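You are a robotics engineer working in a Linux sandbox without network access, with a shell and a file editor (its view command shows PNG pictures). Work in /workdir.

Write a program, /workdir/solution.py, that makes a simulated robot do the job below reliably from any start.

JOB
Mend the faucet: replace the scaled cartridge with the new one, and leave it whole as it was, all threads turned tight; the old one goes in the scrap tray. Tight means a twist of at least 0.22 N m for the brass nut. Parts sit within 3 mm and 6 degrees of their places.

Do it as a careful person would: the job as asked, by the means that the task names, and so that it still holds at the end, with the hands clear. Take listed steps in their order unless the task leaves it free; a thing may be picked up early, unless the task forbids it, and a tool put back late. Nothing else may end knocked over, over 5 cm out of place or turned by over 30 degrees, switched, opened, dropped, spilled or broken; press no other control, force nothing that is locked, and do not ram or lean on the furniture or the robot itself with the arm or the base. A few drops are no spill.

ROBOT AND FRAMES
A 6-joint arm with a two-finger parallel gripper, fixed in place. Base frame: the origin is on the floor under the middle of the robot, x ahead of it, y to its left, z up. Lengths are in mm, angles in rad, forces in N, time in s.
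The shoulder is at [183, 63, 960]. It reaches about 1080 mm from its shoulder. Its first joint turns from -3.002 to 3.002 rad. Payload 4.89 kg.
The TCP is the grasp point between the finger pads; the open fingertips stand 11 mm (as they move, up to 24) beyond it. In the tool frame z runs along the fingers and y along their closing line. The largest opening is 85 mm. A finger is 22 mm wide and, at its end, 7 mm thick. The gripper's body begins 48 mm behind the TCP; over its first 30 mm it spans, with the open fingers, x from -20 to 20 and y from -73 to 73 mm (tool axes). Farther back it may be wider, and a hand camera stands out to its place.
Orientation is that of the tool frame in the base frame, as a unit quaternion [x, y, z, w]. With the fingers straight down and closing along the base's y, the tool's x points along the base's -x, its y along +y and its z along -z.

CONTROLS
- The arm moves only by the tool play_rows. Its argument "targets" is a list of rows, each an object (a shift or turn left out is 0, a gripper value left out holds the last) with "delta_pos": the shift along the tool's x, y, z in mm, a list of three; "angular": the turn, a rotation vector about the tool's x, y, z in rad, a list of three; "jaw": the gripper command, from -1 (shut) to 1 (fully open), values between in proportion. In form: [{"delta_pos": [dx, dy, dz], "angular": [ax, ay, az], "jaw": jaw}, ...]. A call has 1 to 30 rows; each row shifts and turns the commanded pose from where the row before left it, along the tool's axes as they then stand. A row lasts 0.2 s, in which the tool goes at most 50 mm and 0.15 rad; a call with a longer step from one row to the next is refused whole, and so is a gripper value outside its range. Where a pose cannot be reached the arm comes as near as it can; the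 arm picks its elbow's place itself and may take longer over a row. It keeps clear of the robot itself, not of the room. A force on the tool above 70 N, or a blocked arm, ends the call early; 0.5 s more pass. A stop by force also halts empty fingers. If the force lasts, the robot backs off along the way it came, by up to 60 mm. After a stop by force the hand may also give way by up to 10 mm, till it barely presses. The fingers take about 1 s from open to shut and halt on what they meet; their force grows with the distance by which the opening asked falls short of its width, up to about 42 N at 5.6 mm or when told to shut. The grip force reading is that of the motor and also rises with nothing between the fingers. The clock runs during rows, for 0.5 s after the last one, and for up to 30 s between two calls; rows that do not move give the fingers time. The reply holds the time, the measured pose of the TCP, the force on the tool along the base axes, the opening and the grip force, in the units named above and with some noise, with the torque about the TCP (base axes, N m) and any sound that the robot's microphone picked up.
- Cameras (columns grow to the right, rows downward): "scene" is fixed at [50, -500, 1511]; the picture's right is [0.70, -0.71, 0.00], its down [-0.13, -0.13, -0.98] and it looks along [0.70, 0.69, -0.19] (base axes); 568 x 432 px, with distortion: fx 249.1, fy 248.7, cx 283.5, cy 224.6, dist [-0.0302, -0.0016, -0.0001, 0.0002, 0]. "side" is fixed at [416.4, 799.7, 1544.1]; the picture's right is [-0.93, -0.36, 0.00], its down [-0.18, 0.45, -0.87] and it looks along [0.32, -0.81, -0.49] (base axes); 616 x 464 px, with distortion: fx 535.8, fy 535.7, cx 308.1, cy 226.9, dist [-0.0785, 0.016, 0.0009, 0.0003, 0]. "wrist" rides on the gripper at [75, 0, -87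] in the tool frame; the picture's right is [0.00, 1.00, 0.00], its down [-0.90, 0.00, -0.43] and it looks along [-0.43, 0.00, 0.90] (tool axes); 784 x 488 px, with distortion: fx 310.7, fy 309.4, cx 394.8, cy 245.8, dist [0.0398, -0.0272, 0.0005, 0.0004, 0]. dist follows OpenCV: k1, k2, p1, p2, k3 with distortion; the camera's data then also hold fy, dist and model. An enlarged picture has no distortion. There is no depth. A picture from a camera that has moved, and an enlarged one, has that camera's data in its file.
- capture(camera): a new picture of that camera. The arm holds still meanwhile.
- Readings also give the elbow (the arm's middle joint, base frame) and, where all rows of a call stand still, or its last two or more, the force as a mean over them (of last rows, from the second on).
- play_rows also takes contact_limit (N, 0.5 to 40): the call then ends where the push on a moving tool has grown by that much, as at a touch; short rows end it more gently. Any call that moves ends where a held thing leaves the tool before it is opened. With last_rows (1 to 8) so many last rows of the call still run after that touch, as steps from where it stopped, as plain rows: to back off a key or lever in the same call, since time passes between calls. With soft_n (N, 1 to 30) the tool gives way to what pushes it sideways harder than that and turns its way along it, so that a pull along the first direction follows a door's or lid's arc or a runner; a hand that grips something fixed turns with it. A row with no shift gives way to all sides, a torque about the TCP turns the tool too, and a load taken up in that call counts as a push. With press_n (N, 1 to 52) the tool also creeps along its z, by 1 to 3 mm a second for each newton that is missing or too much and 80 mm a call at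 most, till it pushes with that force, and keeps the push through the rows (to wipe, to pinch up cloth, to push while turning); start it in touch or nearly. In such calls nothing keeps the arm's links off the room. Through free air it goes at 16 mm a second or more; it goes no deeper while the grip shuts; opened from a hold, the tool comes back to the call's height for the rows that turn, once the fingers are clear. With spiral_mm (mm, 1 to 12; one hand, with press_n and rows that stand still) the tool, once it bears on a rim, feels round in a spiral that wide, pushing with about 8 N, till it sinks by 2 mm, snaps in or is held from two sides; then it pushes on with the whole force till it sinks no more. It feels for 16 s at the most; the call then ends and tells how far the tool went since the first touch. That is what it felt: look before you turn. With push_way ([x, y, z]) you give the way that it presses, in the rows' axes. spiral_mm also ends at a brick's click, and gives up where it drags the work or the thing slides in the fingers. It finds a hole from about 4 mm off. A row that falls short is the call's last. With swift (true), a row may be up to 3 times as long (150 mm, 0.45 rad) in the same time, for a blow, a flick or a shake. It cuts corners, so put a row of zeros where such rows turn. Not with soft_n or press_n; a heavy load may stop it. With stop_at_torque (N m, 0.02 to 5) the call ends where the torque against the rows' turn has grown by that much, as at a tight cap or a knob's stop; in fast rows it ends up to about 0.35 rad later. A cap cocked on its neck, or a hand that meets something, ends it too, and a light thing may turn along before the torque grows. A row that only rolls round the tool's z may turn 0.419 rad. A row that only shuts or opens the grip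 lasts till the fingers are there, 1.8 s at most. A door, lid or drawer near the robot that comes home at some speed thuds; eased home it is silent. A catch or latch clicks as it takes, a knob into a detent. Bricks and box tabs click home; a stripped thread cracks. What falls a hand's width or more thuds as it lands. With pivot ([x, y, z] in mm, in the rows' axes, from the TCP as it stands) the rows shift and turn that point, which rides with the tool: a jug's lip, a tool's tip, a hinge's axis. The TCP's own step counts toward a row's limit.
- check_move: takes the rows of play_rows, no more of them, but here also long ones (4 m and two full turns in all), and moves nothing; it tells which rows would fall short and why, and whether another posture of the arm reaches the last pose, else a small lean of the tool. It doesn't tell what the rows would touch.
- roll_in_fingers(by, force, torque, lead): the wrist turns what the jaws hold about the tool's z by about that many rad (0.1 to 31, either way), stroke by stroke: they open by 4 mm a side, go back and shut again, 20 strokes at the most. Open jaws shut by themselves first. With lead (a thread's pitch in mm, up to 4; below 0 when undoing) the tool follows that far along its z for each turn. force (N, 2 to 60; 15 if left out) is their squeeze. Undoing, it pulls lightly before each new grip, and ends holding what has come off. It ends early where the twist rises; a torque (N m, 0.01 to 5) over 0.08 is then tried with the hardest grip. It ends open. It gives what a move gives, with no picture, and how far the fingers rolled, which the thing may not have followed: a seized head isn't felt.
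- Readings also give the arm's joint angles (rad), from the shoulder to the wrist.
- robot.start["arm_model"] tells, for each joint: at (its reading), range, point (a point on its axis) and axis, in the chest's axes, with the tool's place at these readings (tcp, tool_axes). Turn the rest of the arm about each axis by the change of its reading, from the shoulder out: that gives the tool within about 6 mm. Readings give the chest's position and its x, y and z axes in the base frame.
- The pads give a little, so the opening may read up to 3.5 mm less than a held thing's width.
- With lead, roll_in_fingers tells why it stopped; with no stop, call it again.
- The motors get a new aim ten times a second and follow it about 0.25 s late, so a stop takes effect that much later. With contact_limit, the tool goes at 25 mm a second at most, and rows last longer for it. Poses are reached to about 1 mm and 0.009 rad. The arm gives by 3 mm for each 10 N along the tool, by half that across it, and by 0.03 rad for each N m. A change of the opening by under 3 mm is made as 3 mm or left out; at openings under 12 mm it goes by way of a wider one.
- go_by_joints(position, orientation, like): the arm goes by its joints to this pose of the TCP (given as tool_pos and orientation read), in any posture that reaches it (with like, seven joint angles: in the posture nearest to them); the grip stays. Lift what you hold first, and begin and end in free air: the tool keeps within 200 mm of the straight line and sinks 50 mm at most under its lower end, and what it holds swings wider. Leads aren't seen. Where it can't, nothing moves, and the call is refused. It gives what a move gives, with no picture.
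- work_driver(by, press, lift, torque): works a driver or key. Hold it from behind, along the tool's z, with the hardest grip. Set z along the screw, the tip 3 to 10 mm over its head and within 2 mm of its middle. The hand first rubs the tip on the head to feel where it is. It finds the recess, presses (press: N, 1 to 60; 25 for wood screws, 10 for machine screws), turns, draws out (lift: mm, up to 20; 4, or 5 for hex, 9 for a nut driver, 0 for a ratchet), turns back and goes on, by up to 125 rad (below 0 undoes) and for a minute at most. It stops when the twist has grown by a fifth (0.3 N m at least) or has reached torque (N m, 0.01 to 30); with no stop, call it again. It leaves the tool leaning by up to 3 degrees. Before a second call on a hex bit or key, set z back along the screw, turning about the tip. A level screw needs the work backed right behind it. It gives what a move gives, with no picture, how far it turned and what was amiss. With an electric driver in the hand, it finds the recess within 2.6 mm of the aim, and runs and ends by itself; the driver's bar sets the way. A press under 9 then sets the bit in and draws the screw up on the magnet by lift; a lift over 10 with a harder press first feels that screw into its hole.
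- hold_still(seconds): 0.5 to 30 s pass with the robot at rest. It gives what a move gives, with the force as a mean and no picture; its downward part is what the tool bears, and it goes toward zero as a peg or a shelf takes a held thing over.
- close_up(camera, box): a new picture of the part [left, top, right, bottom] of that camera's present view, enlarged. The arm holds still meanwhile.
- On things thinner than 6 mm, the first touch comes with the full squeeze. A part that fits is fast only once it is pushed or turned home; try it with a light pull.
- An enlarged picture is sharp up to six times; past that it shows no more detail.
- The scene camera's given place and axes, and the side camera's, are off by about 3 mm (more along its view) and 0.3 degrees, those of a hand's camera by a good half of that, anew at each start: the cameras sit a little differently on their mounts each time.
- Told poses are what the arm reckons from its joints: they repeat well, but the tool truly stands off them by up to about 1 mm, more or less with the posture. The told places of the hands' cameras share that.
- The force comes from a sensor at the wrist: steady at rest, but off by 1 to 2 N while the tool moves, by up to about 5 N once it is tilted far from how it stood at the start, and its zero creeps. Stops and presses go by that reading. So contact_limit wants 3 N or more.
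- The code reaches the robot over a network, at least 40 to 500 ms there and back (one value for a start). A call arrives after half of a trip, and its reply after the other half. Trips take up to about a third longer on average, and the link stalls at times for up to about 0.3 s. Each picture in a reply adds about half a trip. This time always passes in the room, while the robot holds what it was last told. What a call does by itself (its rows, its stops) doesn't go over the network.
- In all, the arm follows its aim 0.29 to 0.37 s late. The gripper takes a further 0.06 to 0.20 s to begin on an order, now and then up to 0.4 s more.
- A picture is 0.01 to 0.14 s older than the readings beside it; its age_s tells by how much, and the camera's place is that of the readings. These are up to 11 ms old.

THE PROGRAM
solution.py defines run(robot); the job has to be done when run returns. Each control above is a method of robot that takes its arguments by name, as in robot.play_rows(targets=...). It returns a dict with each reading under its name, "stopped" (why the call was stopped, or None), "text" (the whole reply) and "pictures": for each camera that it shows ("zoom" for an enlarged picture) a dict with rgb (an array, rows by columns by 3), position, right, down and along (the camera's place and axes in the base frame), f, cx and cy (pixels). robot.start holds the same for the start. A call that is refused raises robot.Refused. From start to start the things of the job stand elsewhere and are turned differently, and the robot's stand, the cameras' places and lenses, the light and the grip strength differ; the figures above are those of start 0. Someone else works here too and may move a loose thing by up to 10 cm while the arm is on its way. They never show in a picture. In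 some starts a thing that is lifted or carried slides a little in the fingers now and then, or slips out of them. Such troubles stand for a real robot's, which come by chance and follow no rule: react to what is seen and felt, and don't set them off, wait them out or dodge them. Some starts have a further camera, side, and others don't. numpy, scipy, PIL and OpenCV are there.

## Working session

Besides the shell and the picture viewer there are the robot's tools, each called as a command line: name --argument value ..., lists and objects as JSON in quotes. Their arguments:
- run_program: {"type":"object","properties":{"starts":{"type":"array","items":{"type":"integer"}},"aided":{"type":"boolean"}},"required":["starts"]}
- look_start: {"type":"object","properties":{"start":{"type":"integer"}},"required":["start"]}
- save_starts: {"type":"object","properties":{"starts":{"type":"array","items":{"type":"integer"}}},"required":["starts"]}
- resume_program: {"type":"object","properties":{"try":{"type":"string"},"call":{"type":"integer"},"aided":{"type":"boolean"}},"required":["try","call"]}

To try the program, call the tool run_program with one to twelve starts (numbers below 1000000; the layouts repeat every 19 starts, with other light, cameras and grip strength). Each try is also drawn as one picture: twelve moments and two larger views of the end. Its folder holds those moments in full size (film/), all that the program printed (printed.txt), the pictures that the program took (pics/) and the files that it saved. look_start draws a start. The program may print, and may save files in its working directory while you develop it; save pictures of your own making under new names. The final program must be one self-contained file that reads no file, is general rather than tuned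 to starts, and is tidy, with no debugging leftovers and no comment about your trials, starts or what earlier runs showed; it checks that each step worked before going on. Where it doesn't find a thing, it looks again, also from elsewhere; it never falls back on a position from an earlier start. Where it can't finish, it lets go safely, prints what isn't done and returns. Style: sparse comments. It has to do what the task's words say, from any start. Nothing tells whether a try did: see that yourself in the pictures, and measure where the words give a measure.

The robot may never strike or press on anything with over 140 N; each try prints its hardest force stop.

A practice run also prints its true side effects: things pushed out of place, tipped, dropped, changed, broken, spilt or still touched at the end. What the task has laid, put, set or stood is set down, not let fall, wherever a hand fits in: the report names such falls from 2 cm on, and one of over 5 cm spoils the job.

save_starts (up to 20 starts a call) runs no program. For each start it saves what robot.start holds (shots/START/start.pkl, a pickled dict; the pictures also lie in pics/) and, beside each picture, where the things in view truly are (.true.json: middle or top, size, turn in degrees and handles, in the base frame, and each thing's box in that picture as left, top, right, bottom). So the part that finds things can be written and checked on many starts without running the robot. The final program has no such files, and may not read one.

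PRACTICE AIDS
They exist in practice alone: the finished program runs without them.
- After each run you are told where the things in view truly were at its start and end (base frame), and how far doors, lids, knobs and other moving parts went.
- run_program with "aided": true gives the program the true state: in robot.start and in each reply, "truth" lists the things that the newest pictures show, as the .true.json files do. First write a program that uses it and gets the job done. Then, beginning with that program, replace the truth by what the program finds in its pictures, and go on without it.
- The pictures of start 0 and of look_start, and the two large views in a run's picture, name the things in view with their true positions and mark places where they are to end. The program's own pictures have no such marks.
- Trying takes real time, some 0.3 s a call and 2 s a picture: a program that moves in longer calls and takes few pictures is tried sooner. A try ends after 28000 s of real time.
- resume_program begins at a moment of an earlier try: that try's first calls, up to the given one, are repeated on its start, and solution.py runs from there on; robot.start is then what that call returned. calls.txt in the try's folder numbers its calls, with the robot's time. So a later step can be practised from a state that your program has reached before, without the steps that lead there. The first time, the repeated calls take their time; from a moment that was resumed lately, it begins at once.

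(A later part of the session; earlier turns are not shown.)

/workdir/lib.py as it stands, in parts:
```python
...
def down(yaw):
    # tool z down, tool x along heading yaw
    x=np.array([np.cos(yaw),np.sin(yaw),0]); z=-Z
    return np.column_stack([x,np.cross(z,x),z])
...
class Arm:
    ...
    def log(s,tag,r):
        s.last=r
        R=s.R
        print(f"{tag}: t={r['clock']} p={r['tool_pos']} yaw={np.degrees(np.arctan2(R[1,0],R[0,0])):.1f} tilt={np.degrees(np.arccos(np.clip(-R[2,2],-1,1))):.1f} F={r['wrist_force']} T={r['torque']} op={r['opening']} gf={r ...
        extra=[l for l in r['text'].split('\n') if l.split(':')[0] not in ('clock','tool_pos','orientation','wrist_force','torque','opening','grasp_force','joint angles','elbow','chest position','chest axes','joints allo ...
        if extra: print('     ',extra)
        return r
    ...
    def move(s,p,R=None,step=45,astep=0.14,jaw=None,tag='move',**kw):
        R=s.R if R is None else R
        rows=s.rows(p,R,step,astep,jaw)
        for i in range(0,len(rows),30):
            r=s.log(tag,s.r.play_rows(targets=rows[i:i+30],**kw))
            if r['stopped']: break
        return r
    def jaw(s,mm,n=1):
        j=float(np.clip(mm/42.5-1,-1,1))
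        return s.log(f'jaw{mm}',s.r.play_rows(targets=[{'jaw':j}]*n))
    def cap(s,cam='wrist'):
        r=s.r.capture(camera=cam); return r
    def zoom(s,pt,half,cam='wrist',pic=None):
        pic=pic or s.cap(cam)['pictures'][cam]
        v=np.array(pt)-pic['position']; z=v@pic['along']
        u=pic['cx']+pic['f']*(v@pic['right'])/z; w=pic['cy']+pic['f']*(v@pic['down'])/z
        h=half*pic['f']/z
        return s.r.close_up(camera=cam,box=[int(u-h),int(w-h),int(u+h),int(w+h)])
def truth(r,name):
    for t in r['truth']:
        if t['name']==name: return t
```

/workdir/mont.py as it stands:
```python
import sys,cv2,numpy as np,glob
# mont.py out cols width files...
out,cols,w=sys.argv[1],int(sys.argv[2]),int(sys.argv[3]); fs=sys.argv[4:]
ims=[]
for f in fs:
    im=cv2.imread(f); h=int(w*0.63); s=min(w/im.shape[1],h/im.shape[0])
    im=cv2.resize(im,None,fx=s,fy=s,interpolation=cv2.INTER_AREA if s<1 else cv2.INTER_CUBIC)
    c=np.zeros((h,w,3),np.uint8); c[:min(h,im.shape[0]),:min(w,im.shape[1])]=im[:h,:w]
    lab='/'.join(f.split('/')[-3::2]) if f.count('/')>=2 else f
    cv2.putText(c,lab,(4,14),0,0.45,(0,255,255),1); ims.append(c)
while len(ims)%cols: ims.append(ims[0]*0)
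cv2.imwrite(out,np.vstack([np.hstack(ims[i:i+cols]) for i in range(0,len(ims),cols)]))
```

```bash
cd /workdir; cut -c1-170 runs/004_start0/printed.txt | grep -v "stopped in row.*\]$" | head -90; python3 mont.py my/m.png 2 784 runs/004_start0/pics/*zoom.png; tail -3 runs/004_start0/calls.txt
```

```text
move: t=3.5 p=[784.1, -345.0, 1155.5] yaw=-180.0 tilt=0.2 F=[0.3, 0.0, 0.0] T=[-0.01, 0.05, 0.02] op=85.1 gf=0.0 j6=-0.613 stop=None
      ['out of reach, approached as far as the arm can: row 12 (row 12: joint 3 at its end (1 is at the shoulder); short by 19.0 mm and 0.0 rad)']
still: t=5.0 p=[783.8, -345.1, 1155.7] yaw=-180.0 tilt=0.2 F=[0.1, 0.2, -0.5] T=[-0.04, 0.01, 0.03] op=85.1 gf=0.2 j6=-0.613 stop=None
      ['mean force: [0.28, -0.02, -0.41]']
still: t=6.6 p=[783.8, -345.1, 1155.7] yaw=-180.0 tilt=0.2 F=[0.2, 0.1, -0.8] T=[-0.02, 0.01, 0.02] op=85.1 gf=0.0 j6=-0.613 stop=None
      ['mean force: [0.27, -0.02, -0.4]']
still: t=8.1 p=[783.8, -345.1, 1155.7] yaw=-180.0 tilt=0.2 F=[0.1, -0.2, -0.6] T=[0.02, 0.01, 0.01] op=85.1 gf=0.0 j6=-0.613 stop=None
      ['mean force: [0.28, -0.03, -0.43]']
hold: t=10.9 p=[783.8, -345.1, 1155.7] yaw=-180.0 tilt=0.2 F=[0.4, -0.1, -0.4] T=[0.01, 0.06, 0.02] op=85.1 gf=0.1 j6=-0.613 stop=None
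      ['mean force: [0.27, -0.01, -0.4]']
d0.5: t=12.1 p=[782.5, -345.4, 1155.9] yaw=180.0 tilt=0.0 F=[0.3, 0.0, -0.2] T=[0.0, 0.03, 0.02] op=85.1 gf=0.0 j6=-0.613 stop=None
d0.5: t=13.2 p=[782.7, -345.3, 1155.9] yaw=180.0 tilt=0.0 F=[0.1, -0.1, -0.1] T=[0.01, 0.02, 0.01] op=85.1 gf=0.2 j6=-0.613 stop=None
d0.5: t=14.4 p=[781.6, -345.3, 1155.7] yaw=-180.0 tilt=0.2 F=[0.4, 0.0, 0.1] T=[-0.02, 0.05, 0.0] op=85.1 gf=0.0 j6=-0.614 stop=None
d-0.5: t=15.6 p=[782.2, -344.6, 1155.9] yaw=180.0 tilt=0.0 F=[0.2, -0.2, 0.2] T=[0.03, 0.01, 0.0] op=85.1 gf=0.0 j6=-0.613 stop=None
d-0.5: t=16.7 p=[782.8, -345.3, 1155.9] yaw=180.0 tilt=0.1 F=[-0.1, -0.1, -0.6] T=[0.0, 0.0, 0.0] op=85.1 gf=0.1 j6=-0.613 stop=None
d-0.5: t=17.9 p=[782.8, -345.3, 1156.0] yaw=180.0 tilt=0.1 F=[0.1, 0.0, -0.3] T=[-0.02, 0.04, -0.01] op=85.1 gf=0.0 j6=-0.613 stop=None
d0.2: t=19.1 p=[782.8, -345.3, 1156.0] yaw=180.0 tilt=0.1 F=[0.1, -0.1, -0.3] T=[0.0, 0.03, -0.01] op=85.1 gf=0.1 j6=-0.613 stop=None
d0.2: t=20.2 p=[782.8, -345.3, 1156.0] yaw=180.0 tilt=0.1 F=[0.1, 0.1, -0.4] T=[-0.03, 0.03, 0.0] op=85.1 gf=0.0 j6=-0.613 stop=None
d0.2: t=21.4 p=[782.8, -345.3, 1156.0] yaw=180.0 tilt=0.1 F=[0.3, 0.1, -0.4] T=[-0.03, 0.05, 0.0] op=85.1 gf=0.1 j6=-0.613 stop=None
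d0.2: t=22.5 p=[782.8, -345.3, 1156.0] yaw=180.0 tilt=0.1 F=[0.1, 0.1, -0.4] T=[-0.04, 0.03, 0.0] op=85.1 gf=0.1 j6=-0.613 stop=None
move: t=24.7 p=[800.2, -350.6, 914.3] yaw=180.0 tilt=0.0 F=[0.1, 0.4, -0.1] T=[-0.09, 0.03, 0.02] op=85.1 gf=0.0 j6=-0.606 stop=None
jaw85: t=25.9 p=[800.2, -350.4, 914.9] yaw=180.0 tilt=0.0 F=[0.0, 0.2, 0.3] T=[-0.06, 0.02, 0.02] op=85.1 gf=0.1 j6=-0.606 stop=None
      ['mean force: [0.06, 0.31, 0.26]']
touch: t=29.9 p=[800.0, -350.4, 891.0] yaw=180.0 tilt=0.0 F=[0.4, -0.3, 0.5] T=[0.03, 0.03, 0.03] op=85.1 gf=0.5 j6=-0.606 stop=stopped in row 16: the force on the tool c
still: t=31.5 p=[800.0, -350.4, 891.0] yaw=180.0 tilt=0.0 F=[0.5, 0.1, -0.1] T=[0.0, 0.07, 0.01] op=85.1 gf=0.1 j6=-0.606 stop=None
      ['mean force: [0.31, 0.03, 0.14]']
move: t=32.6 p=[800.0, -350.5, 914.8] yaw=-180.0 tilt=0.2 F=[0.5, -0.1, -0.4] T=[0.01, 0.08, -0.01] op=85.1 gf=0.0 j6=-0.606 stop=None
jaw55: t=34.4 p=[799.9, -350.5, 914.7] yaw=180.0 tilt=0.0 F=[0.7, -0.1, -0.4] T=[0.0, 0.1, 0.0] op=55.1 gf=0.1 j6=-0.606 stop=None
      ['mean force: [0.62, -0.05, -0.34]']
touch: t=37.2 p=[799.6, -350.6, 900.1] yaw=180.0 tilt=0.0 F=[0.3, -0.5, 0.1] T=[0.02, 0.04, 0.02] op=55.1 gf=0.1 j6=-0.606 stop=stopped in row 10: the force on the tool c
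still: t=38.8 p=[799.5, -350.6, 900.1] yaw=180.0 tilt=0.0 F=[0.2, -0.1, -0.1] T=[0.0, 0.03, 0.03] op=55.1 gf=0.0 j6=-0.606 stop=None
      ['mean force: [0.14, -0.3, 0.03]']
move: t=40.0 p=[800.5, -349.7, 914.7] yaw=180.0 tilt=0.1 F=[0.8, -0.5, -0.3] T=[0.07, 0.12, 0.01] op=55.1 gf=0.0 j6=-0.606 stop=None
jaw48: t=41.3 p=[800.5, -349.7, 914.6] yaw=180.0 tilt=0.0 F=[0.8, 0.0, -0.5] T=[0.0, 0.11, 0.01] op=48.5 gf=0.1 j6=-0.606 stop=None
      ['mean force: [0.61, -0.34, -0.42]']
touch: t=44.1 p=[800.4, -350.0, 901.4] yaw=180.0 tilt=0.0 F=[0.9, 0.3, 1.0] T=[-0.08, 0.08, 0.02] op=48.5 gf=0.1 j6=-0.606 stop=stopped in row 10: the force on the tool c
still: t=45.7 p=[800.4, -350.0, 901.4] yaw=180.0 tilt=0.0 F=[0.8, 0.5, -0.1] T=[-0.07, 0.11, 0.03] op=48.5 gf=0.0 j6=-0.606 stop=None
      ['mean force: [0.76, 0.36, 0.33]']
move: t=46.8 p=[800.5, -349.9, 915.2] yaw=-180.0 tilt=0.2 F=[0.4, 0.2, -0.4] T=[-0.03, 0.06, -0.02] op=48.5 gf=0.2 j6=-0.606 stop=None
jaw40: t=48.2 p=[800.5, -349.8, 915.0] yaw=180.0 tilt=0.0 F=[0.2, 0.1, -0.3] T=[-0.02, 0.04, -0.02] op=40.3 gf=0.1 j6=-0.606 stop=None
      ['mean force: [0.45, 0.17, -0.33]']
touch: t=50.9 p=[800.5, -350.0, 902.5] yaw=180.0 tilt=0.0 F=[0.0, -0.3, 0.9] T=[0.04, -0.03, 0.03] op=40.3 gf=0.0 j6=-0.606 stop=stopped in row 9: the force on the tool c
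still: t=52.4 p=[800.5, -350.0, 902.5] yaw=180.0 tilt=0.0 F=[0.0, -0.3, 0.6] T=[0.03, 0.02, 0.03] op=40.3 gf=0.0 j6=-0.606 stop=None
      ['mean force: [-0.15, -0.16, 0.52]']
move: t=53.6 p=[799.8, -349.2, 915.1] yaw=-180.0 tilt=0.2 F=[-0.2, 0.2, -0.2] T=[-0.04, -0.03, -0.01] op=40.3 gf=0.1 j6=-0.606 stop=None
jaw35: t=54.9 p=[799.8, -349.3, 914.9] yaw=180.0 tilt=0.0 F=[-0.3, 0.1, -0.2] T=[-0.02, -0.03, -0.01] op=35.3 gf=0.0 j6=-0.606 stop=None
      ['mean force: [-0.15, 0.15, -0.15]']
touch: t=57.5 p=[799.7, -349.4, 903.2] yaw=180.0 tilt=0.0 F=[-0.1, 0.4, 0.9] T=[-0.05, -0.02, 0.02] op=35.3 gf=0.2 j6=-0.606 stop=stopped in row 9: the force on the tool 
still: t=59.0 p=[799.7, -349.4, 903.2] yaw=180.0 tilt=0.0 F=[-0.3, 0.5, 0.4] T=[-0.06, -0.02, 0.02] op=35.3 gf=0.7 j6=-0.606 stop=None
      ['mean force: [-0.23, 0.52, 0.44]']
move: t=60.2 p=[800.3, -350.1, 914.8] yaw=-180.0 tilt=0.2 F=[0.9, 0.2, 0.1] T=[-0.03, 0.14, 0.0] op=35.3 gf=0.0 j6=-0.606 stop=None
jaw25: t=61.6 p=[800.3, -350.1, 914.7] yaw=180.0 tilt=0.0 F=[0.7, 0.2, -0.3] T=[-0.04, 0.11, 0.0] op=25.1 gf=0.1 j6=-0.606 stop=None
      ['mean force: [0.6, 0.31, -0.11]']
touch: t=64.1 p=[800.1, -350.1, 904.1] yaw=180.0 tilt=0.0 F=[0.6, 0.2, 0.6] T=[-0.04, 0.06, 0.02] op=25.1 gf=0.0 j6=-0.606 stop=stopped in row 8: the force on the tool ch
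still: t=65.7 p=[800.1, -350.1, 904.1] yaw=180.0 tilt=0.0 F=[0.4, 0.3, 0.1] T=[-0.05, 0.08, 0.02] op=25.1 gf=0.0 j6=-0.606 stop=None
      ['mean force: [0.3, 0.12, 0.23]']
move: t=66.8 p=[800.3, -350.1, 914.6] yaw=-180.0 tilt=0.2 F=[0.7, 0.1, -0.1] T=[-0.01, 0.09, 0.0] op=25.1 gf=0.1 j6=-0.606 stop=None
jaw10: t=68.2 p=[800.2, -350.0, 914.4] yaw=180.0 tilt=0.1 F=[0.7, 0.4, -0.2] T=[-0.05, 0.09, 0.0] op=10.6 gf=0.1 j6=-0.606 stop=None
      ['mean force: [0.59, 0.21, -0.19]']
touch: t=70.7 p=[800.1, -350.1, 904.4] yaw=180.0 tilt=0.0 F=[0.3, 0.6, 1.5] T=[-0.1, 0.03, 0.03] op=10.6 gf=0.1 j6=-0.606 stop=stopped in row 8: the force on the tool cha
still: t=72.2 p=[800.1, -350.1, 904.4] yaw=180.0 tilt=0.0 F=[0.1, 0.5, 1.0] T=[-0.08, 0.03, 0.03] op=10.6 gf=0.1 j6=-0.606 stop=None
      ['mean force: [0.29, 0.65, 0.96]']
move: t=74.4 p=[799.3, -348.9, 1130.9] yaw=-180.0 tilt=0.5 F=[0.2, 0.0, 0.7] T=[0.0, 0.04, 0.02] op=85.1 gf=0.0 j6=-0.606 stop=None
      ['out of reach, approached as far as the arm can: row 6 (row 6: joint 3 at its end (1 is at the shoulder); short by 19.0 mm and 0.0 rad)']
move: t=77.8 p=[814.1, -70.0, 1150.9] yaw=-90.0 tilt=0.2 F=[0.7, 0.8, -0.2] T=[-0.11, 0.11, 0.02] op=85.1 gf=0.1 j6=-1.843 stop=None
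move: t=80.0 p=[815.3, -71.2, 1039.9] yaw=-90.2 tilt=0.3 F=[0.3, 0.4, 0.2] T=[-0.06, 0.07, 0.03] op=85.1 gf=0.1 j6=-1.84 stop=None
jaw0: t=82.6 p=[815.1, -71.1, 1039.8] yaw=-90.2 tilt=0.5 F=[0.1, 0.4, 0.3] T=[-0.07, -0.04, 0.02] op=39.9 gf=40.3 j6=-1.84 stop=None
      ['mean force: [-0.07, 0.28, 0.21]']
pull: t=85.1 p=[815.3, -70.1, 1063.2] yaw=-90.2 tilt=0.5 F=[0.4, 0.9, -0.9] T=[-0.15, 0.07, 0.01] op=39.9 gf=40.4 j6=-1.838 stop=None
      ['heard: pop']
move: t=86.9 p=[815.1, -70.2, 1103.4] yaw=-90.2 tilt=0.5 F=[0.3, -0.3, -0.5] T=[0.01, 0.04, -0.01] op=39.9 gf=40.1 j6=-1.838 stop=None
hold: t=88.7 p=[815.0, -70.2, 1103.5] yaw=-90.2 tilt=0.5 F=[0.4, 0.0, -0.5] T=[-0.03, 0.06, 0.0] op=39.9 gf=40.5 j6=-1.838 stop=None
      ['mean force: [0.31, -0.12, -0.62]']
move: t=91.1 p=[818.9, -348.1, 1098.7] yaw=-90.0 tilt=0.2 F=[0.8, 0.3, -1.0] T=[-0.04, 0.14, 0.02] op=39.9 gf=40.4 j6=-2.162 stop=None
      ['out of reach, approached as far as the arm can: row 7 (row 7: joint 3 at its end (1 is at the shoulder); short by 11.0 mm and 0.0 rad)']
move: t=93.6 p=[820.6, -400.4, 915.3] yaw=-90.0 tilt=0.3 F=[0.3, 0.3, -0.9] T=[-0.04, 0.05, 0.01] op=39.9 gf=40.1 j6=-2.211 stop=None
touch: t=96.2 p=[820.3, -399.5, 904.4] yaw=-90.0 tilt=0.3 F=[1.0, -0.2, 0.3] T=[-0.03, 0.11, 0.03] op=39.9 gf=40.5 j6=-2.211 stop=stopped in row 9: the force on the tool 
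jaw70: t=98.0 p=[820.3, -399.5, 904.4] yaw=-90.0 tilt=0.3 F=[0.7, 0.1, 0.1] T=[-0.02, 0.12, 0.02] op=70.0 gf=0.1 j6=-2.211 stop=None
      ['mean force: [0.67, 0.09, -0.1]']
move: t=99.5 p=[820.5, -399.6, 964.5] yaw=-90.0 tilt=0.3 F=[0.2, 0.3, -0.4] T=[-0.04, 0.04, -0.01] op=70.0 gf=0.1 j6=-2.211 stop=None
{'name': 'faucet lever', 'centre': [820.0, -365.0, 898.0], 'size': [108.0, 40.0, 37.0], 'yaw': -90.0, 'tilt': 0, 'foot_top_z': [880.0, 917.0]}
move: t=103.2 p=[818.7, -399.8, 1054.0] yaw=-149.9 tilt=0.6 F=[0.4, 0.3, 0.1] T=[-0.06, 0.06, 0.01] op=85.1 gf=0.1 j6=-1.168 stop=None
      ['out of reach, approached as far as the arm can: row 9 (row 9: joint 3 at its end (1 is at the shoulder); short by 12.0 mm and 0.14 rad)']
move: t=105.8 p=[814.2, -69.9, 1100.7] yaw=179.9 tilt=0.1 F=[0.2, 0.2, 0.5] T=[-0.02, 0.01, 0.01] op=85.1 gf=0.0 j6=-0.269 stop=None
move: t=107.0 p=[815.0, -69.7, 1060.0] yaw=180.0 tilt=0.1 F=[0.3, 0.2, 0.1] T=[-0.03, 0.06, 0.04] op=85.1 gf=0.0 j6=-0.269 stop=None
move: t=109.7 p=[815.3, -69.8, 1000.4] yaw=180.0 tilt=0.0 F=[0.0, 0.1, 0.3] T=[-0.01, 0.01, 0.02] op=85.1 gf=0.0 j6=-0.269 stop=None
61 107.3 s capture
62 107.8 s close_up
63 109.7 s play_rows
```

View /workdir/my/m.png

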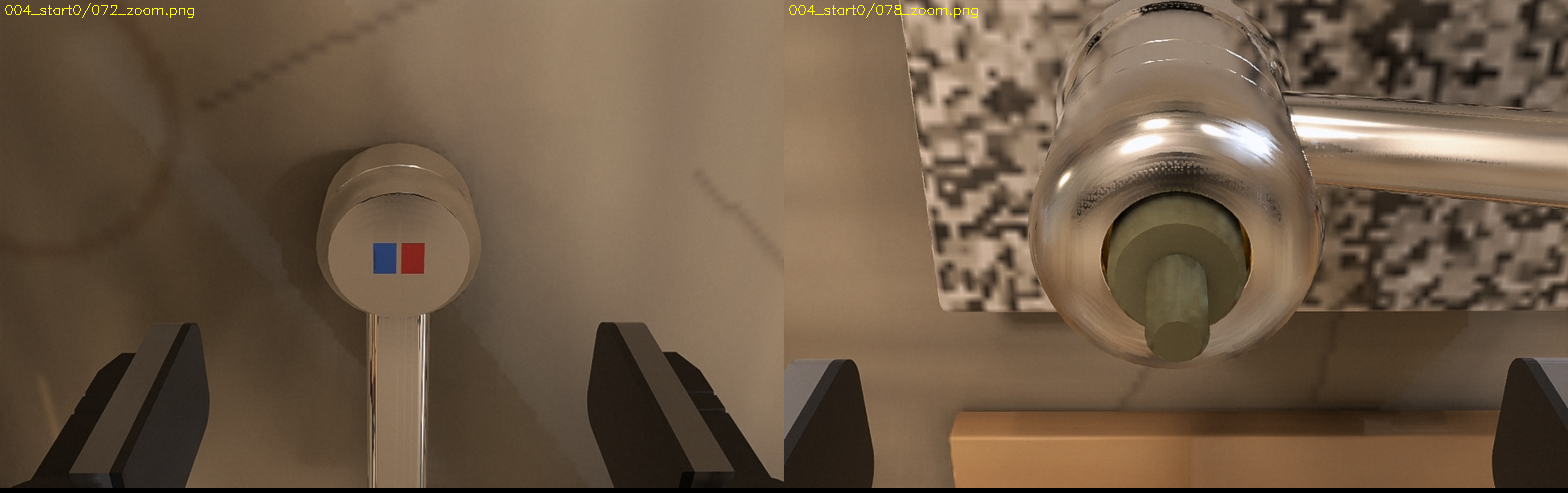

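```bash
cd /workdir; cat > solution.py <<'EOF'
import sys; sys.path.insert(0,'/workdir')
from lib import *
def tr(a,*names):
    r=a.cap()
    for n in names: print('   TRUE',truth(r,n))
def run(robot):
    a=Arm(robot)
    F=np.array([815,-70,0.]); N=np.array([738,-242,0.])
    a.jaw(0)
    a.log('pull',robot.play_rows(targets=[{'delta_pos':[0,0,-1]}]*3))
    tr(a,'faucet dome')
    a.log('back',robot.play_rows(targets=[{'delta_pos':[0,0,1]}]*3))
    for i in range(6):
        a.log('turn',robot.play_rows(targets=[{'angular':[0,0,-0.05]}]*2))
    tr(a,'faucet dome')
    for i in range(4):
        a.log('turn',robot.play_rows(targets=[{'angular':[0,0,-0.1]}]*5))
        tr(a,'faucet dome')
EOF
```

```text
(no output)
```

resume_program --try "004_start0" --call 63 --aided true

```text
start 0: the program ran to its end; ended at 134 s after 19 calls; force stops 0; side effects: faucet dome is still touched; picture: runs/005_start0/film.png
truly, at the start (base frame, mm): new cartridge middle [738.0, -242.0, 917.0], turned 56.0 degrees; faucet dome middle [815.0, -70.0, 990.0], turned -90.0 degrees; faucet lever middle [815.0, -37.0, 1034.0], turned -90.0 degrees; scaled cartridge middle [815.0, -70.0, 995.0], turned -90.0 degrees; scrap tray top [800.0, 245.0, 884.0], turned 0.0 degrees
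truly, at the end (base frame, mm): new cartridge middle [738.0, -242.0, 917.0], turned 56.0 degrees; faucet dome middle [815.0, -70.0, 990.0], turned 59.0 degrees; brass nut middle [815.0, -70.0, 987.0], turned -90.0 degrees; faucet lever middle [820.0, -365.0, 898.0], turned -90.0 degrees; scaled cartridge middle [815.0, -70.0, 995.0], turned -90.0 degrees; scrap tray top [800.0, 245.0, 884.0], turned 0.0 degrees; kitchen faucet middle [815.0, -5.0, 942.0], turned -90.0 degrees; toe kick panel middle [1000.0, -20.0, 888.0], turned -90.0 degrees; charged battery gauge button middle [1097.0, 45.0, 895.0], slid to -0.0 (shut 0.0, open 2.0); scrap tray middle [800.0, 245.0, 894.0], turned 0.0 degrees; glue block middle [1010.0, 200.0, 897.0], turned -85.0 degrees; salvaged batten middle [980.0, -360.0, 899.0], turned -92.0 degrees; charged battery middle [1158.0, 60.0, 906.0], turned 177.0 degrees; hanging cleat middle [1090.0, -360.0, 899.0], turned -88.0 degrees; glue gun trigger middle [1251.0, -159.0, 1015.0], slid to -0.0 (shut 0.0, open 12.0); glue gun switch middle [1253.0, -157.0, 959.0], turned to -25.0 degrees (shut -25.0, open 25.0)
truly, parts that move: impact driver chuck turns from 0 (shut) to 360 (open) degrees: 0 at the start, 0 to 0 on the way, 0 at the end; charged battery gauge button slides from 0 (shut) to 2 (open) mm: -0 at the start, -0 to -0 on the way, -0 at the end; glue gun trigger slides from 0 (shut) to 12 (open) mm: -0 at the start, -0 to -0 on the way, -0 at the end; impact driver trigger slides from 0 (shut) to 7 (open) mm: -0 at the start, -0 to -0 on the way, -0 at the end; glue gun switch turns from -25 (shut) to 25 (open) degrees: -25 at the start, -25 to -25 on the way, -25 at the end; left cleat screw slides from 0 (shut) to 22 (open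) mm: 0 at the start, 0 to 0 on the way, 0 at the end; right batten screw slides from 0 (shut) to 22 (open) mm: 22 at the start, 22 to 22 on the way, 22 at the end; left batten screw slides from 0 (shut) to 22 (open) mm: 22 at the start, 22 to 22 on the way, 22 at the end
']
pull: t=113.9 p=[815.2, -69.9, 1002.9] yaw=180.0 tilt=0.0 F=[0.6, 0.0, -0.1] T=[-0.02, 0.09, 0.0] op=54.8 gf=40.1 j6=-0.269 stop=None
   TRUE {'name': 'faucet dome', 'centre': [815.0, -70.0, 992.0], 'size': [55.0, 55.0, 32.0], 'yaw': -90.0, 'tilt': 0, 'foot_top_z': [976.0, 1008.0]}
back: t=115.9 p=[815.2, -70.1, 1000.9] yaw=180.0 tilt=0.0 F=[0.7, 0.0, 0.4] T=[-0.01, 0.12, 0.02] op=54.8 gf=40.5 j6=-0.269 stop=None
turn: t=117.3 p=[815.2, -69.9, 1000.9] yaw=-174.2 tilt=0.0 F=[0.8, 0.2, 2.5] T=[-0.01, 0.12, 0.01] op=54.8 gf=40.8 j6=-0.372 stop=None
turn: t=118.7 p=[815.1, -69.9, 1000.9] yaw=-168.6 tilt=0.0 F=[0.0, 0.2, 3.3] T=[0.0, 0.0, -0.01] op=54.8 gf=41.1 j6=-0.469 stop=None
turn: t=120.0 p=[815.0, -69.9, 1000.9] yaw=-162.9 tilt=0.0 F=[0.3, 0.1, 2.8] T=[0.0, 0.04, -0.02] op=54.8 gf=41.0 j6=-0.569 stop=None
turn: t=121.4 p=[815.4, -70.5, 1000.9] yaw=-157.0 tilt=0.0 F=[-0.2, 0.9, 3.8] T=[-0.14, 0.03, 0.01] op=54.8 gf=41.7 j6=-0.672 stop=None
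turn: t=122.7 p=[815.2, -70.4, 1000.9] yaw=-151.3 tilt=0.0 F=[0.0, 0.5, 3.9] T=[-0.05, 0.08, 0.0] op=54.8 gf=40.5 j6=-0.771 stop=None
turn: t=124.1 p=[815.1, -70.4, 1000.9] yaw=-145.8 tilt=0.0 F=[0.2, 0.3, 2.8] T=[-0.1, 0.03, 0.0] op=54.8 gf=40.3 j6=-0.867 stop=None
   TRUE {'name': 'faucet dome', 'centre': [815.0, -70.0, 990.0], 'size': [55.0, 55.0, 32.0], 'yaw': -56.0, 'tilt': 0, 'foot_top_z': [974.0, 1006.0]}
turn: t=126.5 p=[815.5, -70.1, 1000.9] yaw=-117.1 tilt=0.0 F=[0.9, 0.0, 2.8] T=[-0.02, 0.15, 0.0] op=54.8 gf=40.5 j6=-1.368 stop=None
   TRUE {'name': 'faucet dome', 'centre': [815.0, -70.0, 990.0], 'size': [55.0, 55.0, 32.0], 'yaw': -27.0, 'tilt': 0, 'foot_top_z': [974.0, 1006.0]}
turn: t=128.9 p=[815.4, -70.1, 1000.9] yaw=-88.3 tilt=0.0 F=[1.2, 0.4, 2.2] T=[-0.06, 0.14, 0.01] op=54.8 gf=40.9 j6=-1.869 stop=None
   TRUE {'name': 'faucet dome', 'centre': [815.0, -70.0, 990.0], 'size': [55.0, 55.0, 32.0], 'yaw': 2.0, 'tilt': 0, 'foot_top_z': [974.0, 1006.0]}
turn: t=131.4 p=[815.2, -70.1, 1000.9] yaw=-59.7 tilt=0.0 F=[1.0, 0.3, 2.4] T=[0.02, 0.09, 0.0] op=54.8 gf=41.4 j6=-2.368 stop=None
   TRUE {'name': 'faucet dome', 'centre': [815.0, -70.0, 990.0], 'size': [55.0, 55.0, 32.0], 'yaw': 30.0, 'tilt': 0, 'foot_top_z': [974.0, 1006.0]}
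turn: t=133.8 p=[815.2, -70.0, 1000.9] yaw=-30.9 tilt=0.0 F=[-0.2, 1.6, 3.8] T=[-0.15, 0.06, 0.0] op=54.8 gf=40.4 j6=-2.873 stop=None
   TRUE {'name': 'faucet dome', 'centre': [815.0, -70.0, 990.0], 'size': [55.0, 55.0, 32.0], 'yaw': 59.0, 'tilt': 0, 'foot_top_z': [974.0, 1006.0]}
```

```bash
cd /workdir; cat > solution.py <<'EOF'
import sys; sys.path.insert(0,'/workdir')
from lib import *
def tr(a,*names):
    r=a.cap()
    for n in names: print('   TRUE',truth(r,n))
def run(robot):
    a=Arm(robot)
    F=np.array([815,-70,0.]); N=np.array([738,-242,0.])
    a.jaw(0)
    a.move(a.p+[0,0,80],step=10)
    a.log('hold',robot.hold_still(seconds=1))
    a.zoom(a.p,45)
    robot.close_up(camera='side',box=[240,170,340,270])
    P=np.array([860,-230,0.])
    a.move(P+[0,0,1060],down(np.pi))
    a.move(P+[0,0,915],down(np.pi),step=25)
    a.move(P+[0,0,890],step=2,contact_limit=4,tag='touch')
    a.jaw(85)
    a.move(P+[0,0,960],step=25)
    r=a.zoom(P+[0,0,900],45); print(truth(r,'faucet dome'))
    a.move(P+[0,0,1070])
    a.move(F+[0,0,1070],down(np.pi))
    a.move(F+[0,0,1050],down(np.pi))
    a.zoom(F+[0,0,990],45)
    R=down(np.pi)@Rot.from_rotvec([0,0.6,0]).as_matrix()
    a.move(F+[-70,0,1060],down(np.pi))
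    a.move(F+[-70,0,1060],R)
    a.zoom(F+[0,0,990],45)
    a.move(F+[0,0,1070],down(np.pi))
    a.move(F+[0,0,1006],down(np.pi),step=20)
EOF
```

```text
(no output)
```

resume_program --try "004_start0" --call 63 --aided true

```text
start 0: the program crashed; ended at 138 s after 22 calls; force stops 0; side effects: none; picture: runs/006_start0/film.png
truly, at the start (base frame, mm): new cartridge middle [738.0, -242.0, 917.0], turned 56.0 degrees; faucet dome middle [815.0, -70.0, 990.0], turned -90.0 degrees; faucet lever middle [815.0, -37.0, 1034.0], turned -90.0 degrees; scaled cartridge middle [815.0, -70.0, 995.0], turned -90.0 degrees; scrap tray top [800.0, 245.0, 884.0], turned 0.0 degrees
truly, at the end (base frame, mm): new cartridge middle [738.0, -242.0, 917.0], turned 56.0 degrees; faucet dome middle [860.0, -230.0, 896.0], turned -90.0 degrees; brass nut middle [815.0, -70.0, 987.0], turned -90.0 degrees; faucet lever middle [820.0, -365.0, 898.0], turned -90.0 degrees; scaled cartridge middle [815.0, -70.0, 995.0], turned -90.0 degrees; scrap tray top [800.0, 245.0, 884.0], turned 0.0 degrees; kitchen faucet middle [815.0, -5.0, 942.0], turned -90.0 degrees; toe kick panel middle [1000.0, -20.0, 888.0], turned -90.0 degrees; scrap tray middle [800.0, 245.0, 894.0], turned 0.0 degrees; charged battery gauge button middle [1097.0, 45.0, 895.0], slid to -0.0 (shut 0.0, open 2.0); salvaged batten middle [980.0, -360.0, 899.0], turned -92.0 degrees; glue block middle [1010.0, 200.0, 897.0], turned -85.0 degrees
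truly, parts that move: charged battery gauge button slides from 0 (shut) to 2 (open) mm: -0 at the start, -0 to -0 on the way, -0 at the end; right batten screw slides from 0 (shut) to 22 (open) mm: 22 at the start, 22 to 22 on the way, 22 at the end; glue gun trigger slides from 0 (shut) to 12 (open) mm: -0 at the start, -0 to -0 on the way, -0 at the end; left batten screw slides from 0 (shut) to 22 (open) mm: 22 at the start, 22 to 22 on the way, 22 at the end; middle cleat screw slides from 0 (shut) to 22 (open) mm: 0 at the start, 0 to 0 on the way, 0 at the end; right cleat screw slides from 0 (shut) to 22 (open) mm: 0 at the start, 0 to 0 on the way, 0 at the end; glue gun battery gauge button slides from 0 (shut) to 2 (open) mm: -0 at the start, -0 to -0 on the way, -0 at the end; glue gun switch turns from -25 (shut) to 25 (open) degrees: -25 at the start, -25 to -25 on the way, -25 at the end
.8 gf=40.8 j6=-0.443 stop=None
move: t=122.1 p=[860.5, -230.0, 914.4] yaw=180.0 tilt=0.2 F=[0.7, 0.4, -0.1] T=[-0.05, 0.09, 0.03] op=54.8 gf=40.6 j6=-0.442 stop=None
touch: t=124.4 p=[860.5, -230.2, 906.9] yaw=180.0 tilt=0.2 F=[0.3, 0.0, 0.5] T=[0.0, 0.02, 0.04] op=54.8 gf=40.8 j6=-0.442 stop=stopped in row 7: the force on the tool changed by as much as was asked; the commanded pose now lies on the row's line, as far along as the tool got
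      ["stopped in row 7: the force on the tool changed by as much as was asked; the commanded pose now lies on the row's line, as far along as the tool got"]
jaw85: t=126.1 p=[860.5, -230.1, 906.9] yaw=180.0 tilt=0.2 F=[0.4, -0.2, 0.2] T=[0.03, 0.08, 0.04] op=85.1 gf=0.1 j6=-0.442 stop=None
      ['mean force: [0.29, -0.13, 0.24]']
move: t=127.7 p=[859.5, -229.1, 959.9] yaw=180.0 tilt=0.2 F=[0.5, -0.1, 0.0] T=[0.02, 0.09, 0.0] op=85.1 gf=0.1 j6=-0.442 stop=None
{'name': 'faucet dome', 'centre': [860.0, -230.0, 896.0], 'size': [55.0, 55.0, 32.0], 'yaw': -90.0, 'tilt': 0, 'foot_top_z': [880.0, 912.0]}
move: t=130.2 p=[861.1, -230.1, 1069.4] yaw=180.0 tilt=0.1 F=[0.3, 0.0, -0.1] T=[-0.01, 0.07, 0.01] op=85.1 gf=0.0 j6=-0.442 stop=None
move: t=132.0 p=[814.0, -70.2, 1070.4] yaw=-180.0 tilt=0.2 F=[0.3, 0.4, -0.3] T=[-0.03, 0.05, 0.01] op=85.1 gf=0.1 j6=-0.271 stop=None
move: t=133.1 p=[815.3, -69.6, 1049.8] yaw=180.0 tilt=0.0 F=[0.5, 0.1, 0.5] T=[0.0, 0.08, 0.03] op=85.1 gf=0.1 j6=-0.271 stop=None
move: t=135.4 p=[745.0, -70.3, 1060.3] yaw=180.0 tilt=0.2 F=[0.3, 0.5, 0.0] T=[-0.08, 0.08, 0.01] op=85.1 gf=0.0 j6=-0.298 stop=None
move: t=137.5 p=[745.0, -69.7, 1059.7] yaw=179.9 tilt=34.7 F=[-0.4, 2.0, 0.3] T=[-0.22, -0.04, 0.16] op=85.1 gf=0.0 j6=-0.202 stop=None
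Traceback (most recent call last):
  File "solution.py", line 28, in run
    a.zoom(F+[0,0,990],45)
    ~~~~~~^^^^^^^^^^^^^^^^
  File "/workdir/lib.py", line 61, in zoom
    return s.r.close_up(camera=cam,box=[int(u-h),int(w-h),int(u+h),int(w+h)])
           ~~~~~~~~~~~~^^^^^^^^^^^^^^^^^^^^^^^^^^^^^^^^^^^^^^^^^^^^^^^^^^^^^^
Refused: 533 is not a number from 0 to 488
```

```bash
cd /workdir; d=$(ls -d runs/* | tail -1); echo $d; cut -c1-170 $d/printed.txt | grep -v "stopped in row.*\]$" | head -90; python3 mont.py my/m.png 2 784 $d/pics/*zoom.png; tail -3 $d/calls.txt
```

```text
runs/006_start0
jaw0: t=112.3 p=[815.3, -69.6, 1000.8] yaw=180.0 tilt=0.0 F=[0.0, -0.2, 0.4] T=[0.03, 0.03, 0.02] op=54.8 gf=40.3 j6=-0.269 stop=None
      ['mean force: [0.09, 0.0, 0.55]']
move: t=114.9 p=[815.5, -70.3, 1080.3] yaw=180.0 tilt=0.1 F=[0.4, 0.2, -0.5] T=[-0.03, 0.05, 0.0] op=54.8 gf=40.1 j6=-0.271 stop=None
hold: t=116.7 p=[815.6, -70.3, 1080.4] yaw=180.0 tilt=0.0 F=[0.6, 0.3, -0.6] T=[-0.05, 0.08, 0.0] op=54.8 gf=40.9 j6=-0.271 stop=None
      ['mean force: [0.5, 0.24, -0.63]']
move: t=119.9 p=[859.6, -230.0, 1059.6] yaw=180.0 tilt=0.2 F=[0.8, 0.5, 0.3] T=[-0.1, 0.15, 0.01] op=54.8 gf=40.8 j6=-0.443 stop=None
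move: t=122.1 p=[860.5, -230.0, 914.4] yaw=180.0 tilt=0.2 F=[0.7, 0.4, -0.1] T=[-0.05, 0.09, 0.03] op=54.8 gf=40.6 j6=-0.442 stop=None
touch: t=124.4 p=[860.5, -230.2, 906.9] yaw=180.0 tilt=0.2 F=[0.3, 0.0, 0.5] T=[0.0, 0.02, 0.04] op=54.8 gf=40.8 j6=-0.442 stop=stopped in row 7: the force on the tool ch
jaw85: t=126.1 p=[860.5, -230.1, 906.9] yaw=180.0 tilt=0.2 F=[0.4, -0.2, 0.2] T=[0.03, 0.08, 0.04] op=85.1 gf=0.1 j6=-0.442 stop=None
      ['mean force: [0.29, -0.13, 0.24]']
move: t=127.7 p=[859.5, -229.1, 959.9] yaw=180.0 tilt=0.2 F=[0.5, -0.1, 0.0] T=[0.02, 0.09, 0.0] op=85.1 gf=0.1 j6=-0.442 stop=None
{'name': 'faucet dome', 'centre': [860.0, -230.0, 896.0], 'size': [55.0, 55.0, 32.0], 'yaw': -90.0, 'tilt': 0, 'foot_top_z': [880.0, 912.0]}
move: t=130.2 p=[861.1, -230.1, 1069.4] yaw=180.0 tilt=0.1 F=[0.3, 0.0, -0.1] T=[-0.01, 0.07, 0.01] op=85.1 gf=0.0 j6=-0.442 stop=None
move: t=132.0 p=[814.0, -70.2, 1070.4] yaw=-180.0 tilt=0.2 F=[0.3, 0.4, -0.3] T=[-0.03, 0.05, 0.01] op=85.1 gf=0.1 j6=-0.271 stop=None
move: t=133.1 p=[815.3, -69.6, 1049.8] yaw=180.0 tilt=0.0 F=[0.5, 0.1, 0.5] T=[0.0, 0.08, 0.03] op=85.1 gf=0.1 j6=-0.271 stop=None
move: t=135.4 p=[745.0, -70.3, 1060.3] yaw=180.0 tilt=0.2 F=[0.3, 0.5, 0.0] T=[-0.08, 0.08, 0.01] op=85.1 gf=0.0 j6=-0.298 stop=None
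move: t=137.5 p=[745.0, -69.7, 1059.7] yaw=179.9 tilt=34.7 F=[-0.4, 2.0, 0.3] T=[-0.22, -0.04, 0.16] op=85.1 gf=0.0 j6=-0.202 stop=None
Traceback (most recent call last):
  File "solution.py", line 28, in run
    a.zoom(F+[0,0,990],45)
    ~~~~~~^^^^^^^^^^^^^^^^
  File "/workdir/lib.py", line 61, in zoom
    return s.r.close_up(camera=cam,box=[int(u-h),int(w-h),int(u+h),int(w+h)])
           ~~~~~~~~~~~~^^^^^^^^^^^^^^^^^^^^^^^^^^^^^^^^^^^^^^^^^^^^^^^^^^^^^^
Refused: 533 is not a number from 0 to 488
82 135.4 s play_rows
83 137.5 s play_rows
84 137.8 s capture
```

View /workdir/my/m.png

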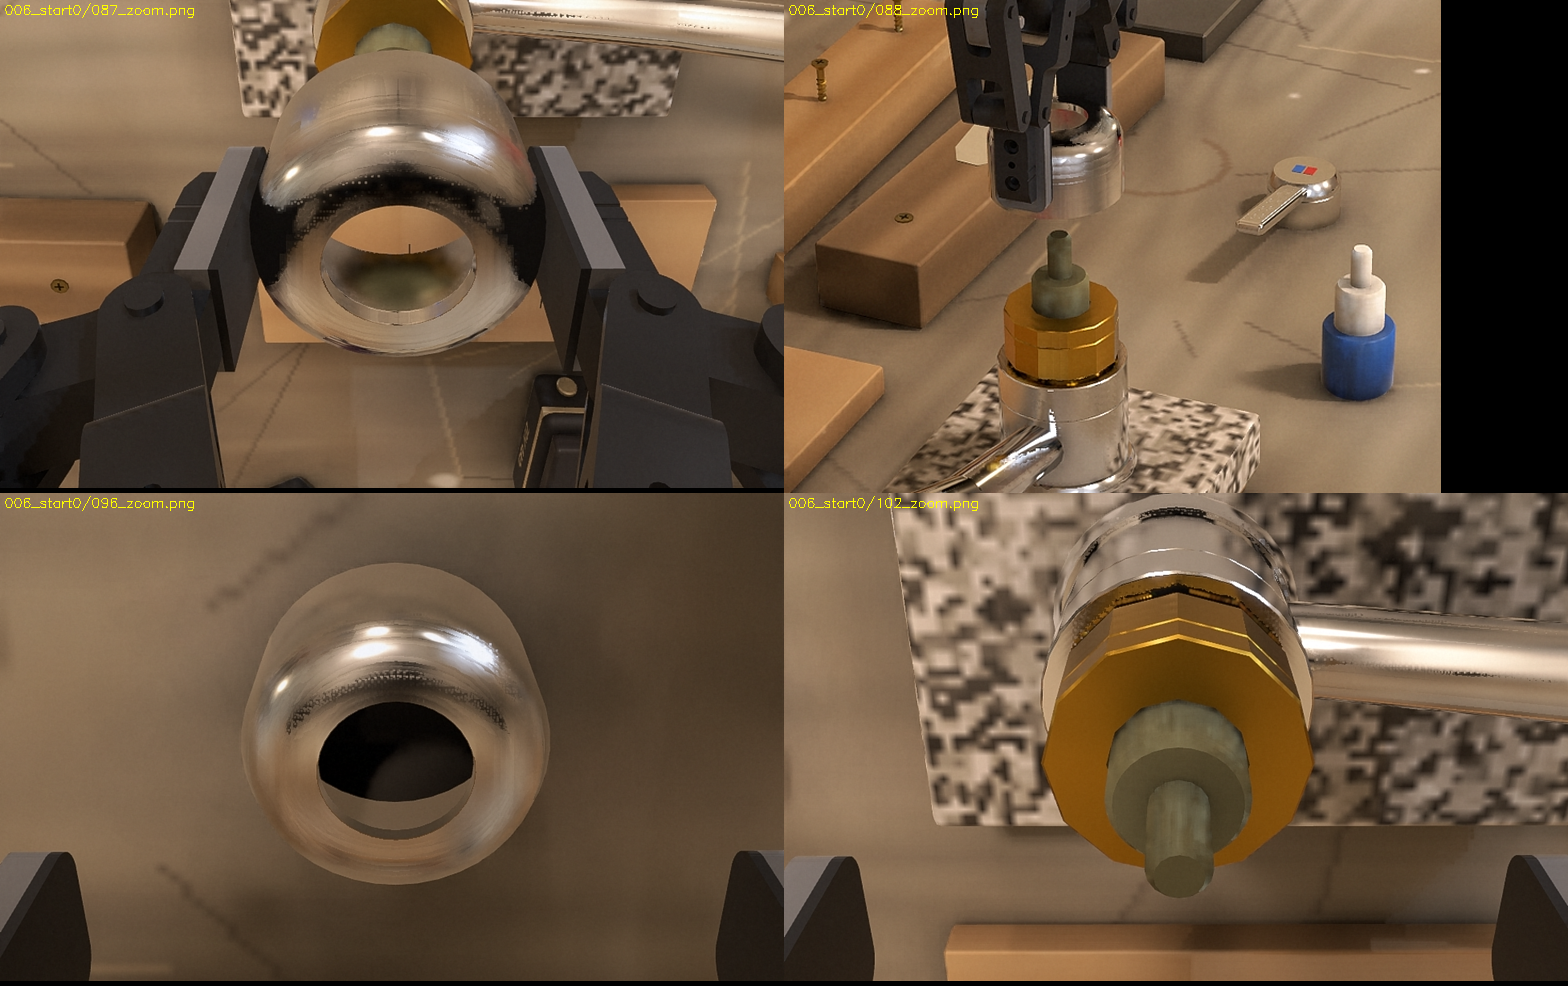

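```bash
cd /workdir; cat > solution.py <<'EOF'
import sys; sys.path.insert(0,'/workdir')
from lib import *
def tr(a,*names):
    r=a.cap()
    for n in names: print('   TRUE',truth(r,n))
def run(robot):
    a=Arm(robot)
    F=np.array([815,-70,0.]); N=np.array([738,-242,0.])
    a.move(F+[0,0,1050],down(np.radians(15)))
    a.move(F+[0,0,1002],down(np.radians(15)),step=20)
    a.jaw(0)
    for i in range(8):
        a.log('turn',robot.play_rows(targets=[{'angular':[0,0,-0.015]}]*1+[{}]*2))
    tr(a,'brass nut')
    for i in range(5):
        a.log('turn',robot.play_rows(targets=[{'angular':[0,0,-0.1],'delta_pos':[0,0,-0.1*1.5/6.28]}]*10+[{}]*3))
        tr(a,'brass nut')
    a.jaw(60)
    a.log('turn',robot.play_rows(targets=[{'angular':[0,0,0.4]}]*7))
    a.log('roll',robot.roll_in_fingers(by=-20,force=40,lead=-1.5))
    tr(a,'brass nut')
    a.zoom(a.p,45)
EOF
```

```text
(no output)
```

resume_program --try "006_start0" --call 79 --aided true

```text
start 0: the program ran to its end; ended at 256 s after 28 calls; force stops 0; side effects: none; picture: runs/007_start0/film.png
truly, at the start (base frame, mm): new cartridge middle [738.0, -242.0, 917.0], turned 56.0 degrees; faucet dome middle [815.0, -70.0, 990.0], turned -90.0 degrees; faucet lever middle [815.0, -37.0, 1034.0], turned -90.0 degrees; scaled cartridge middle [815.0, -70.0, 995.0], turned -90.0 degrees; scrap tray top [800.0, 245.0, 884.0], turned 0.0 degrees
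truly, at the end (base frame, mm): new cartridge middle [738.0, -242.0, 917.0], turned 56.0 degrees; faucet dome middle [860.0, -230.0, 896.0], turned -90.0 degrees; brass nut middle [815.0, -70.0, 993.0], turned 13.0 degrees; faucet lever middle [820.0, -365.0, 898.0], turned -90.0 degrees; scaled cartridge middle [815.0, -70.0, 995.0], turned -90.0 degrees; scrap tray top [800.0, 245.0, 884.0], turned 0.0 degrees; kitchen faucet middle [815.0, -5.0, 942.0], turned -90.0 degrees; toe kick panel middle [1000.0, -20.0, 888.0], turned -90.0 degrees; charged battery gauge button middle [1097.0, 45.0, 895.0], slid to -0.0 (shut 0.0, open 2.0); scrap tray middle [800.0, 245.0, 894.0], turned 0.0 degrees; salvaged batten middle [980.0, -360.0, 899.0], turned -92.0 degrees; glue block middle [1010.0, 200.0, 897.0], turned -85.0 degrees; charged battery middle [1158.0, 60.0, 906.0], turned 177.0 degrees; hanging cleat middle [1090.0, -360.0, 899.0], turned -88.0 degrees; glue gun trigger middle [1251.0, -159.0, 1015.0], slid to -0.0 (shut 0.0, open 12.0); glue gun switch middle [1253.0, -157.0, 959.0], turned to -25.0 degrees (shut -25.0, open 25.0)
truly, parts that move: charged battery gauge button slides from 0 (shut) to 2 (open) mm: -0 at the start, -0 to -0 on the way, -0 at the end; right batten screw slides from 0 (shut) to 22 (open) mm: 22 at the start, 22 to 22 on the way, 22 at the end; glue gun trigger slides from 0 (shut) to 12 (open) mm: -0 at the start, -0 to -0 on the way, -0 at the end; impact driver chuck turns from 0 (shut) to 360 (open) degrees: 0 at the start, 0 to 0 on the way, 0 at the end; glue gun switch turns from -25 (shut) to 25 (open) degrees: -25 at the start, -25 to -25 on the way, -25 at the end; left batten screw slides from 0 (shut) to 22 (open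) mm: 22 at the start, 22 to 22 on the way, 22 at the end; left cleat screw slides from 0 (shut) to 22 (open) mm: 0 at the start, 0 to 0 on the way, 0 at the end; middle cleat screw slides from 0 (shut) to 22 (open) mm: 0 at the start, 0 to 0 on the way, 0 at the end
f=41.1 j6=2.491 stop=None
      ['mean force: [0.41, -0.01, 0.84]']
   TRUE {'name': 'brass nut', 'centre': [815.0, -70.0, 987.0], 'size': [48.0, 48.0, 23.0], 'yaw': -83.0, 'tilt': 0, 'foot_top_z': [976.0, 999.0]}
turn: t=159.0 p=[815.1, -70.6, 1002.2] yaw=79.1 tilt=0.2 F=[3.9, -1.7, 0.1] T=[-0.01, -0.14, 0.06] op=46.5 gf=41.1 j6=1.491 stop=None
      ['mean force: [3.7, -2.48, 0.51]']
   TRUE {'name': 'brass nut', 'centre': [815.0, -70.0, 988.0], 'size': [48.0, 48.0, 23.0], 'yaw': -26.0, 'tilt': 0, 'foot_top_z': [976.0, 999.0]}
turn: t=163.0 p=[815.4, -70.5, 1002.5] yaw=136.6 tilt=0.4 F=[3.4, -1.9, 0.1] T=[0.34, -0.02, -0.01] op=46.5 gf=41.1 j6=0.489 stop=None
      ['mean force: [3.87, -2.17, 0.18]']
   TRUE {'name': 'brass nut', 'centre': [815.0, -70.0, 988.0], 'size': [48.0, 48.0, 23.0], 'yaw': 32.0, 'tilt': 0, 'foot_top_z': [976.0, 1000.0]}
turn: t=167.0 p=[815.2, -70.2, 1002.8] yaw=-166.0 tilt=0.3 F=[2.5, -1.8, 2.7] T=[-0.11, 0.13, 0.06] op=46.5 gf=41.4 j6=-0.513 stop=None
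      ['mean force: [3.21, -2.93, 1.6]']
   TRUE {'name': 'brass nut', 'centre': [815.0, -70.0, 988.0], 'size': [48.0, 48.0, 23.0], 'yaw': 89.0, 'tilt': 0, 'foot_top_z': [977.0, 1000.0]}
turn: t=171.0 p=[815.0, -70.0, 1003.1] yaw=-108.8 tilt=0.3 F=[3.2, 1.5, 2.9] T=[0.14, 0.27, -0.01] op=46.5 gf=40.9 j6=-1.513 stop=None
      ['mean force: [3.24, 1.13, 1.9]']
   TRUE {'name': 'brass nut', 'centre': [815.0, -70.0, 989.0], 'size': [48.0, 48.0, 23.0], 'yaw': 146.0, 'tilt': 0, 'foot_top_z': [977.0, 1000.0]}
turn: t=175.1 p=[814.8, -70.1, 1003.5] yaw=-51.4 tilt=0.1 F=[-0.4, 0.0, 2.2] T=[-0.07, -0.3, 0.04] op=46.5 gf=41.4 j6=-2.513 stop=None
      ['mean force: [-0.26, -0.3, 2.55]']
   TRUE {'name': 'brass nut', 'centre': [815.0, -70.0, 989.0], 'size': [48.0, 48.0, 23.0], 'yaw': -157.0, 'tilt': 0, 'foot_top_z': [977.0, 1001.0]}
jaw60: t=177.5 p=[814.8, -70.1, 1003.5] yaw=-51.6 tilt=0.3 F=[0.2, 0.3, -0.4] T=[-0.05, 0.05, 0.02] op=60.7 gf=0.1 j6=-2.512 stop=None
      ['mean force: [0.38, 0.15, -0.22]']
turn: t=179.9 p=[814.5, -70.2, 1001.9] yaw=147.7 tilt=0.2 F=[0.1, 0.2, -0.3] T=[-0.03, 0.04, 0.03] op=60.7 gf=0.0 j6=0.293 stop=None
roll: t=254.7 p=[814.7, -70.6, 1007.0] yaw=-42.6 tilt=0.7 F=[0.4, -0.1, 0.0] T=[0.03, 0.06, 0.03] op=71.0 gf=0.1 j6=-2.672 stop=None
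      ['mean force: [0.2, -0.07, -0.16]', 'fingers rolled: -15.533', 'strokes: 6']
   TRUE {'name': 'brass nut', 'centre': [815.0, -70.0, 993.0], 'size': [48.0, 48.0, 23.0], 'yaw': 13.0, 'tilt': 0, 'foot_top_z': [982.0, 1005.0]}
```

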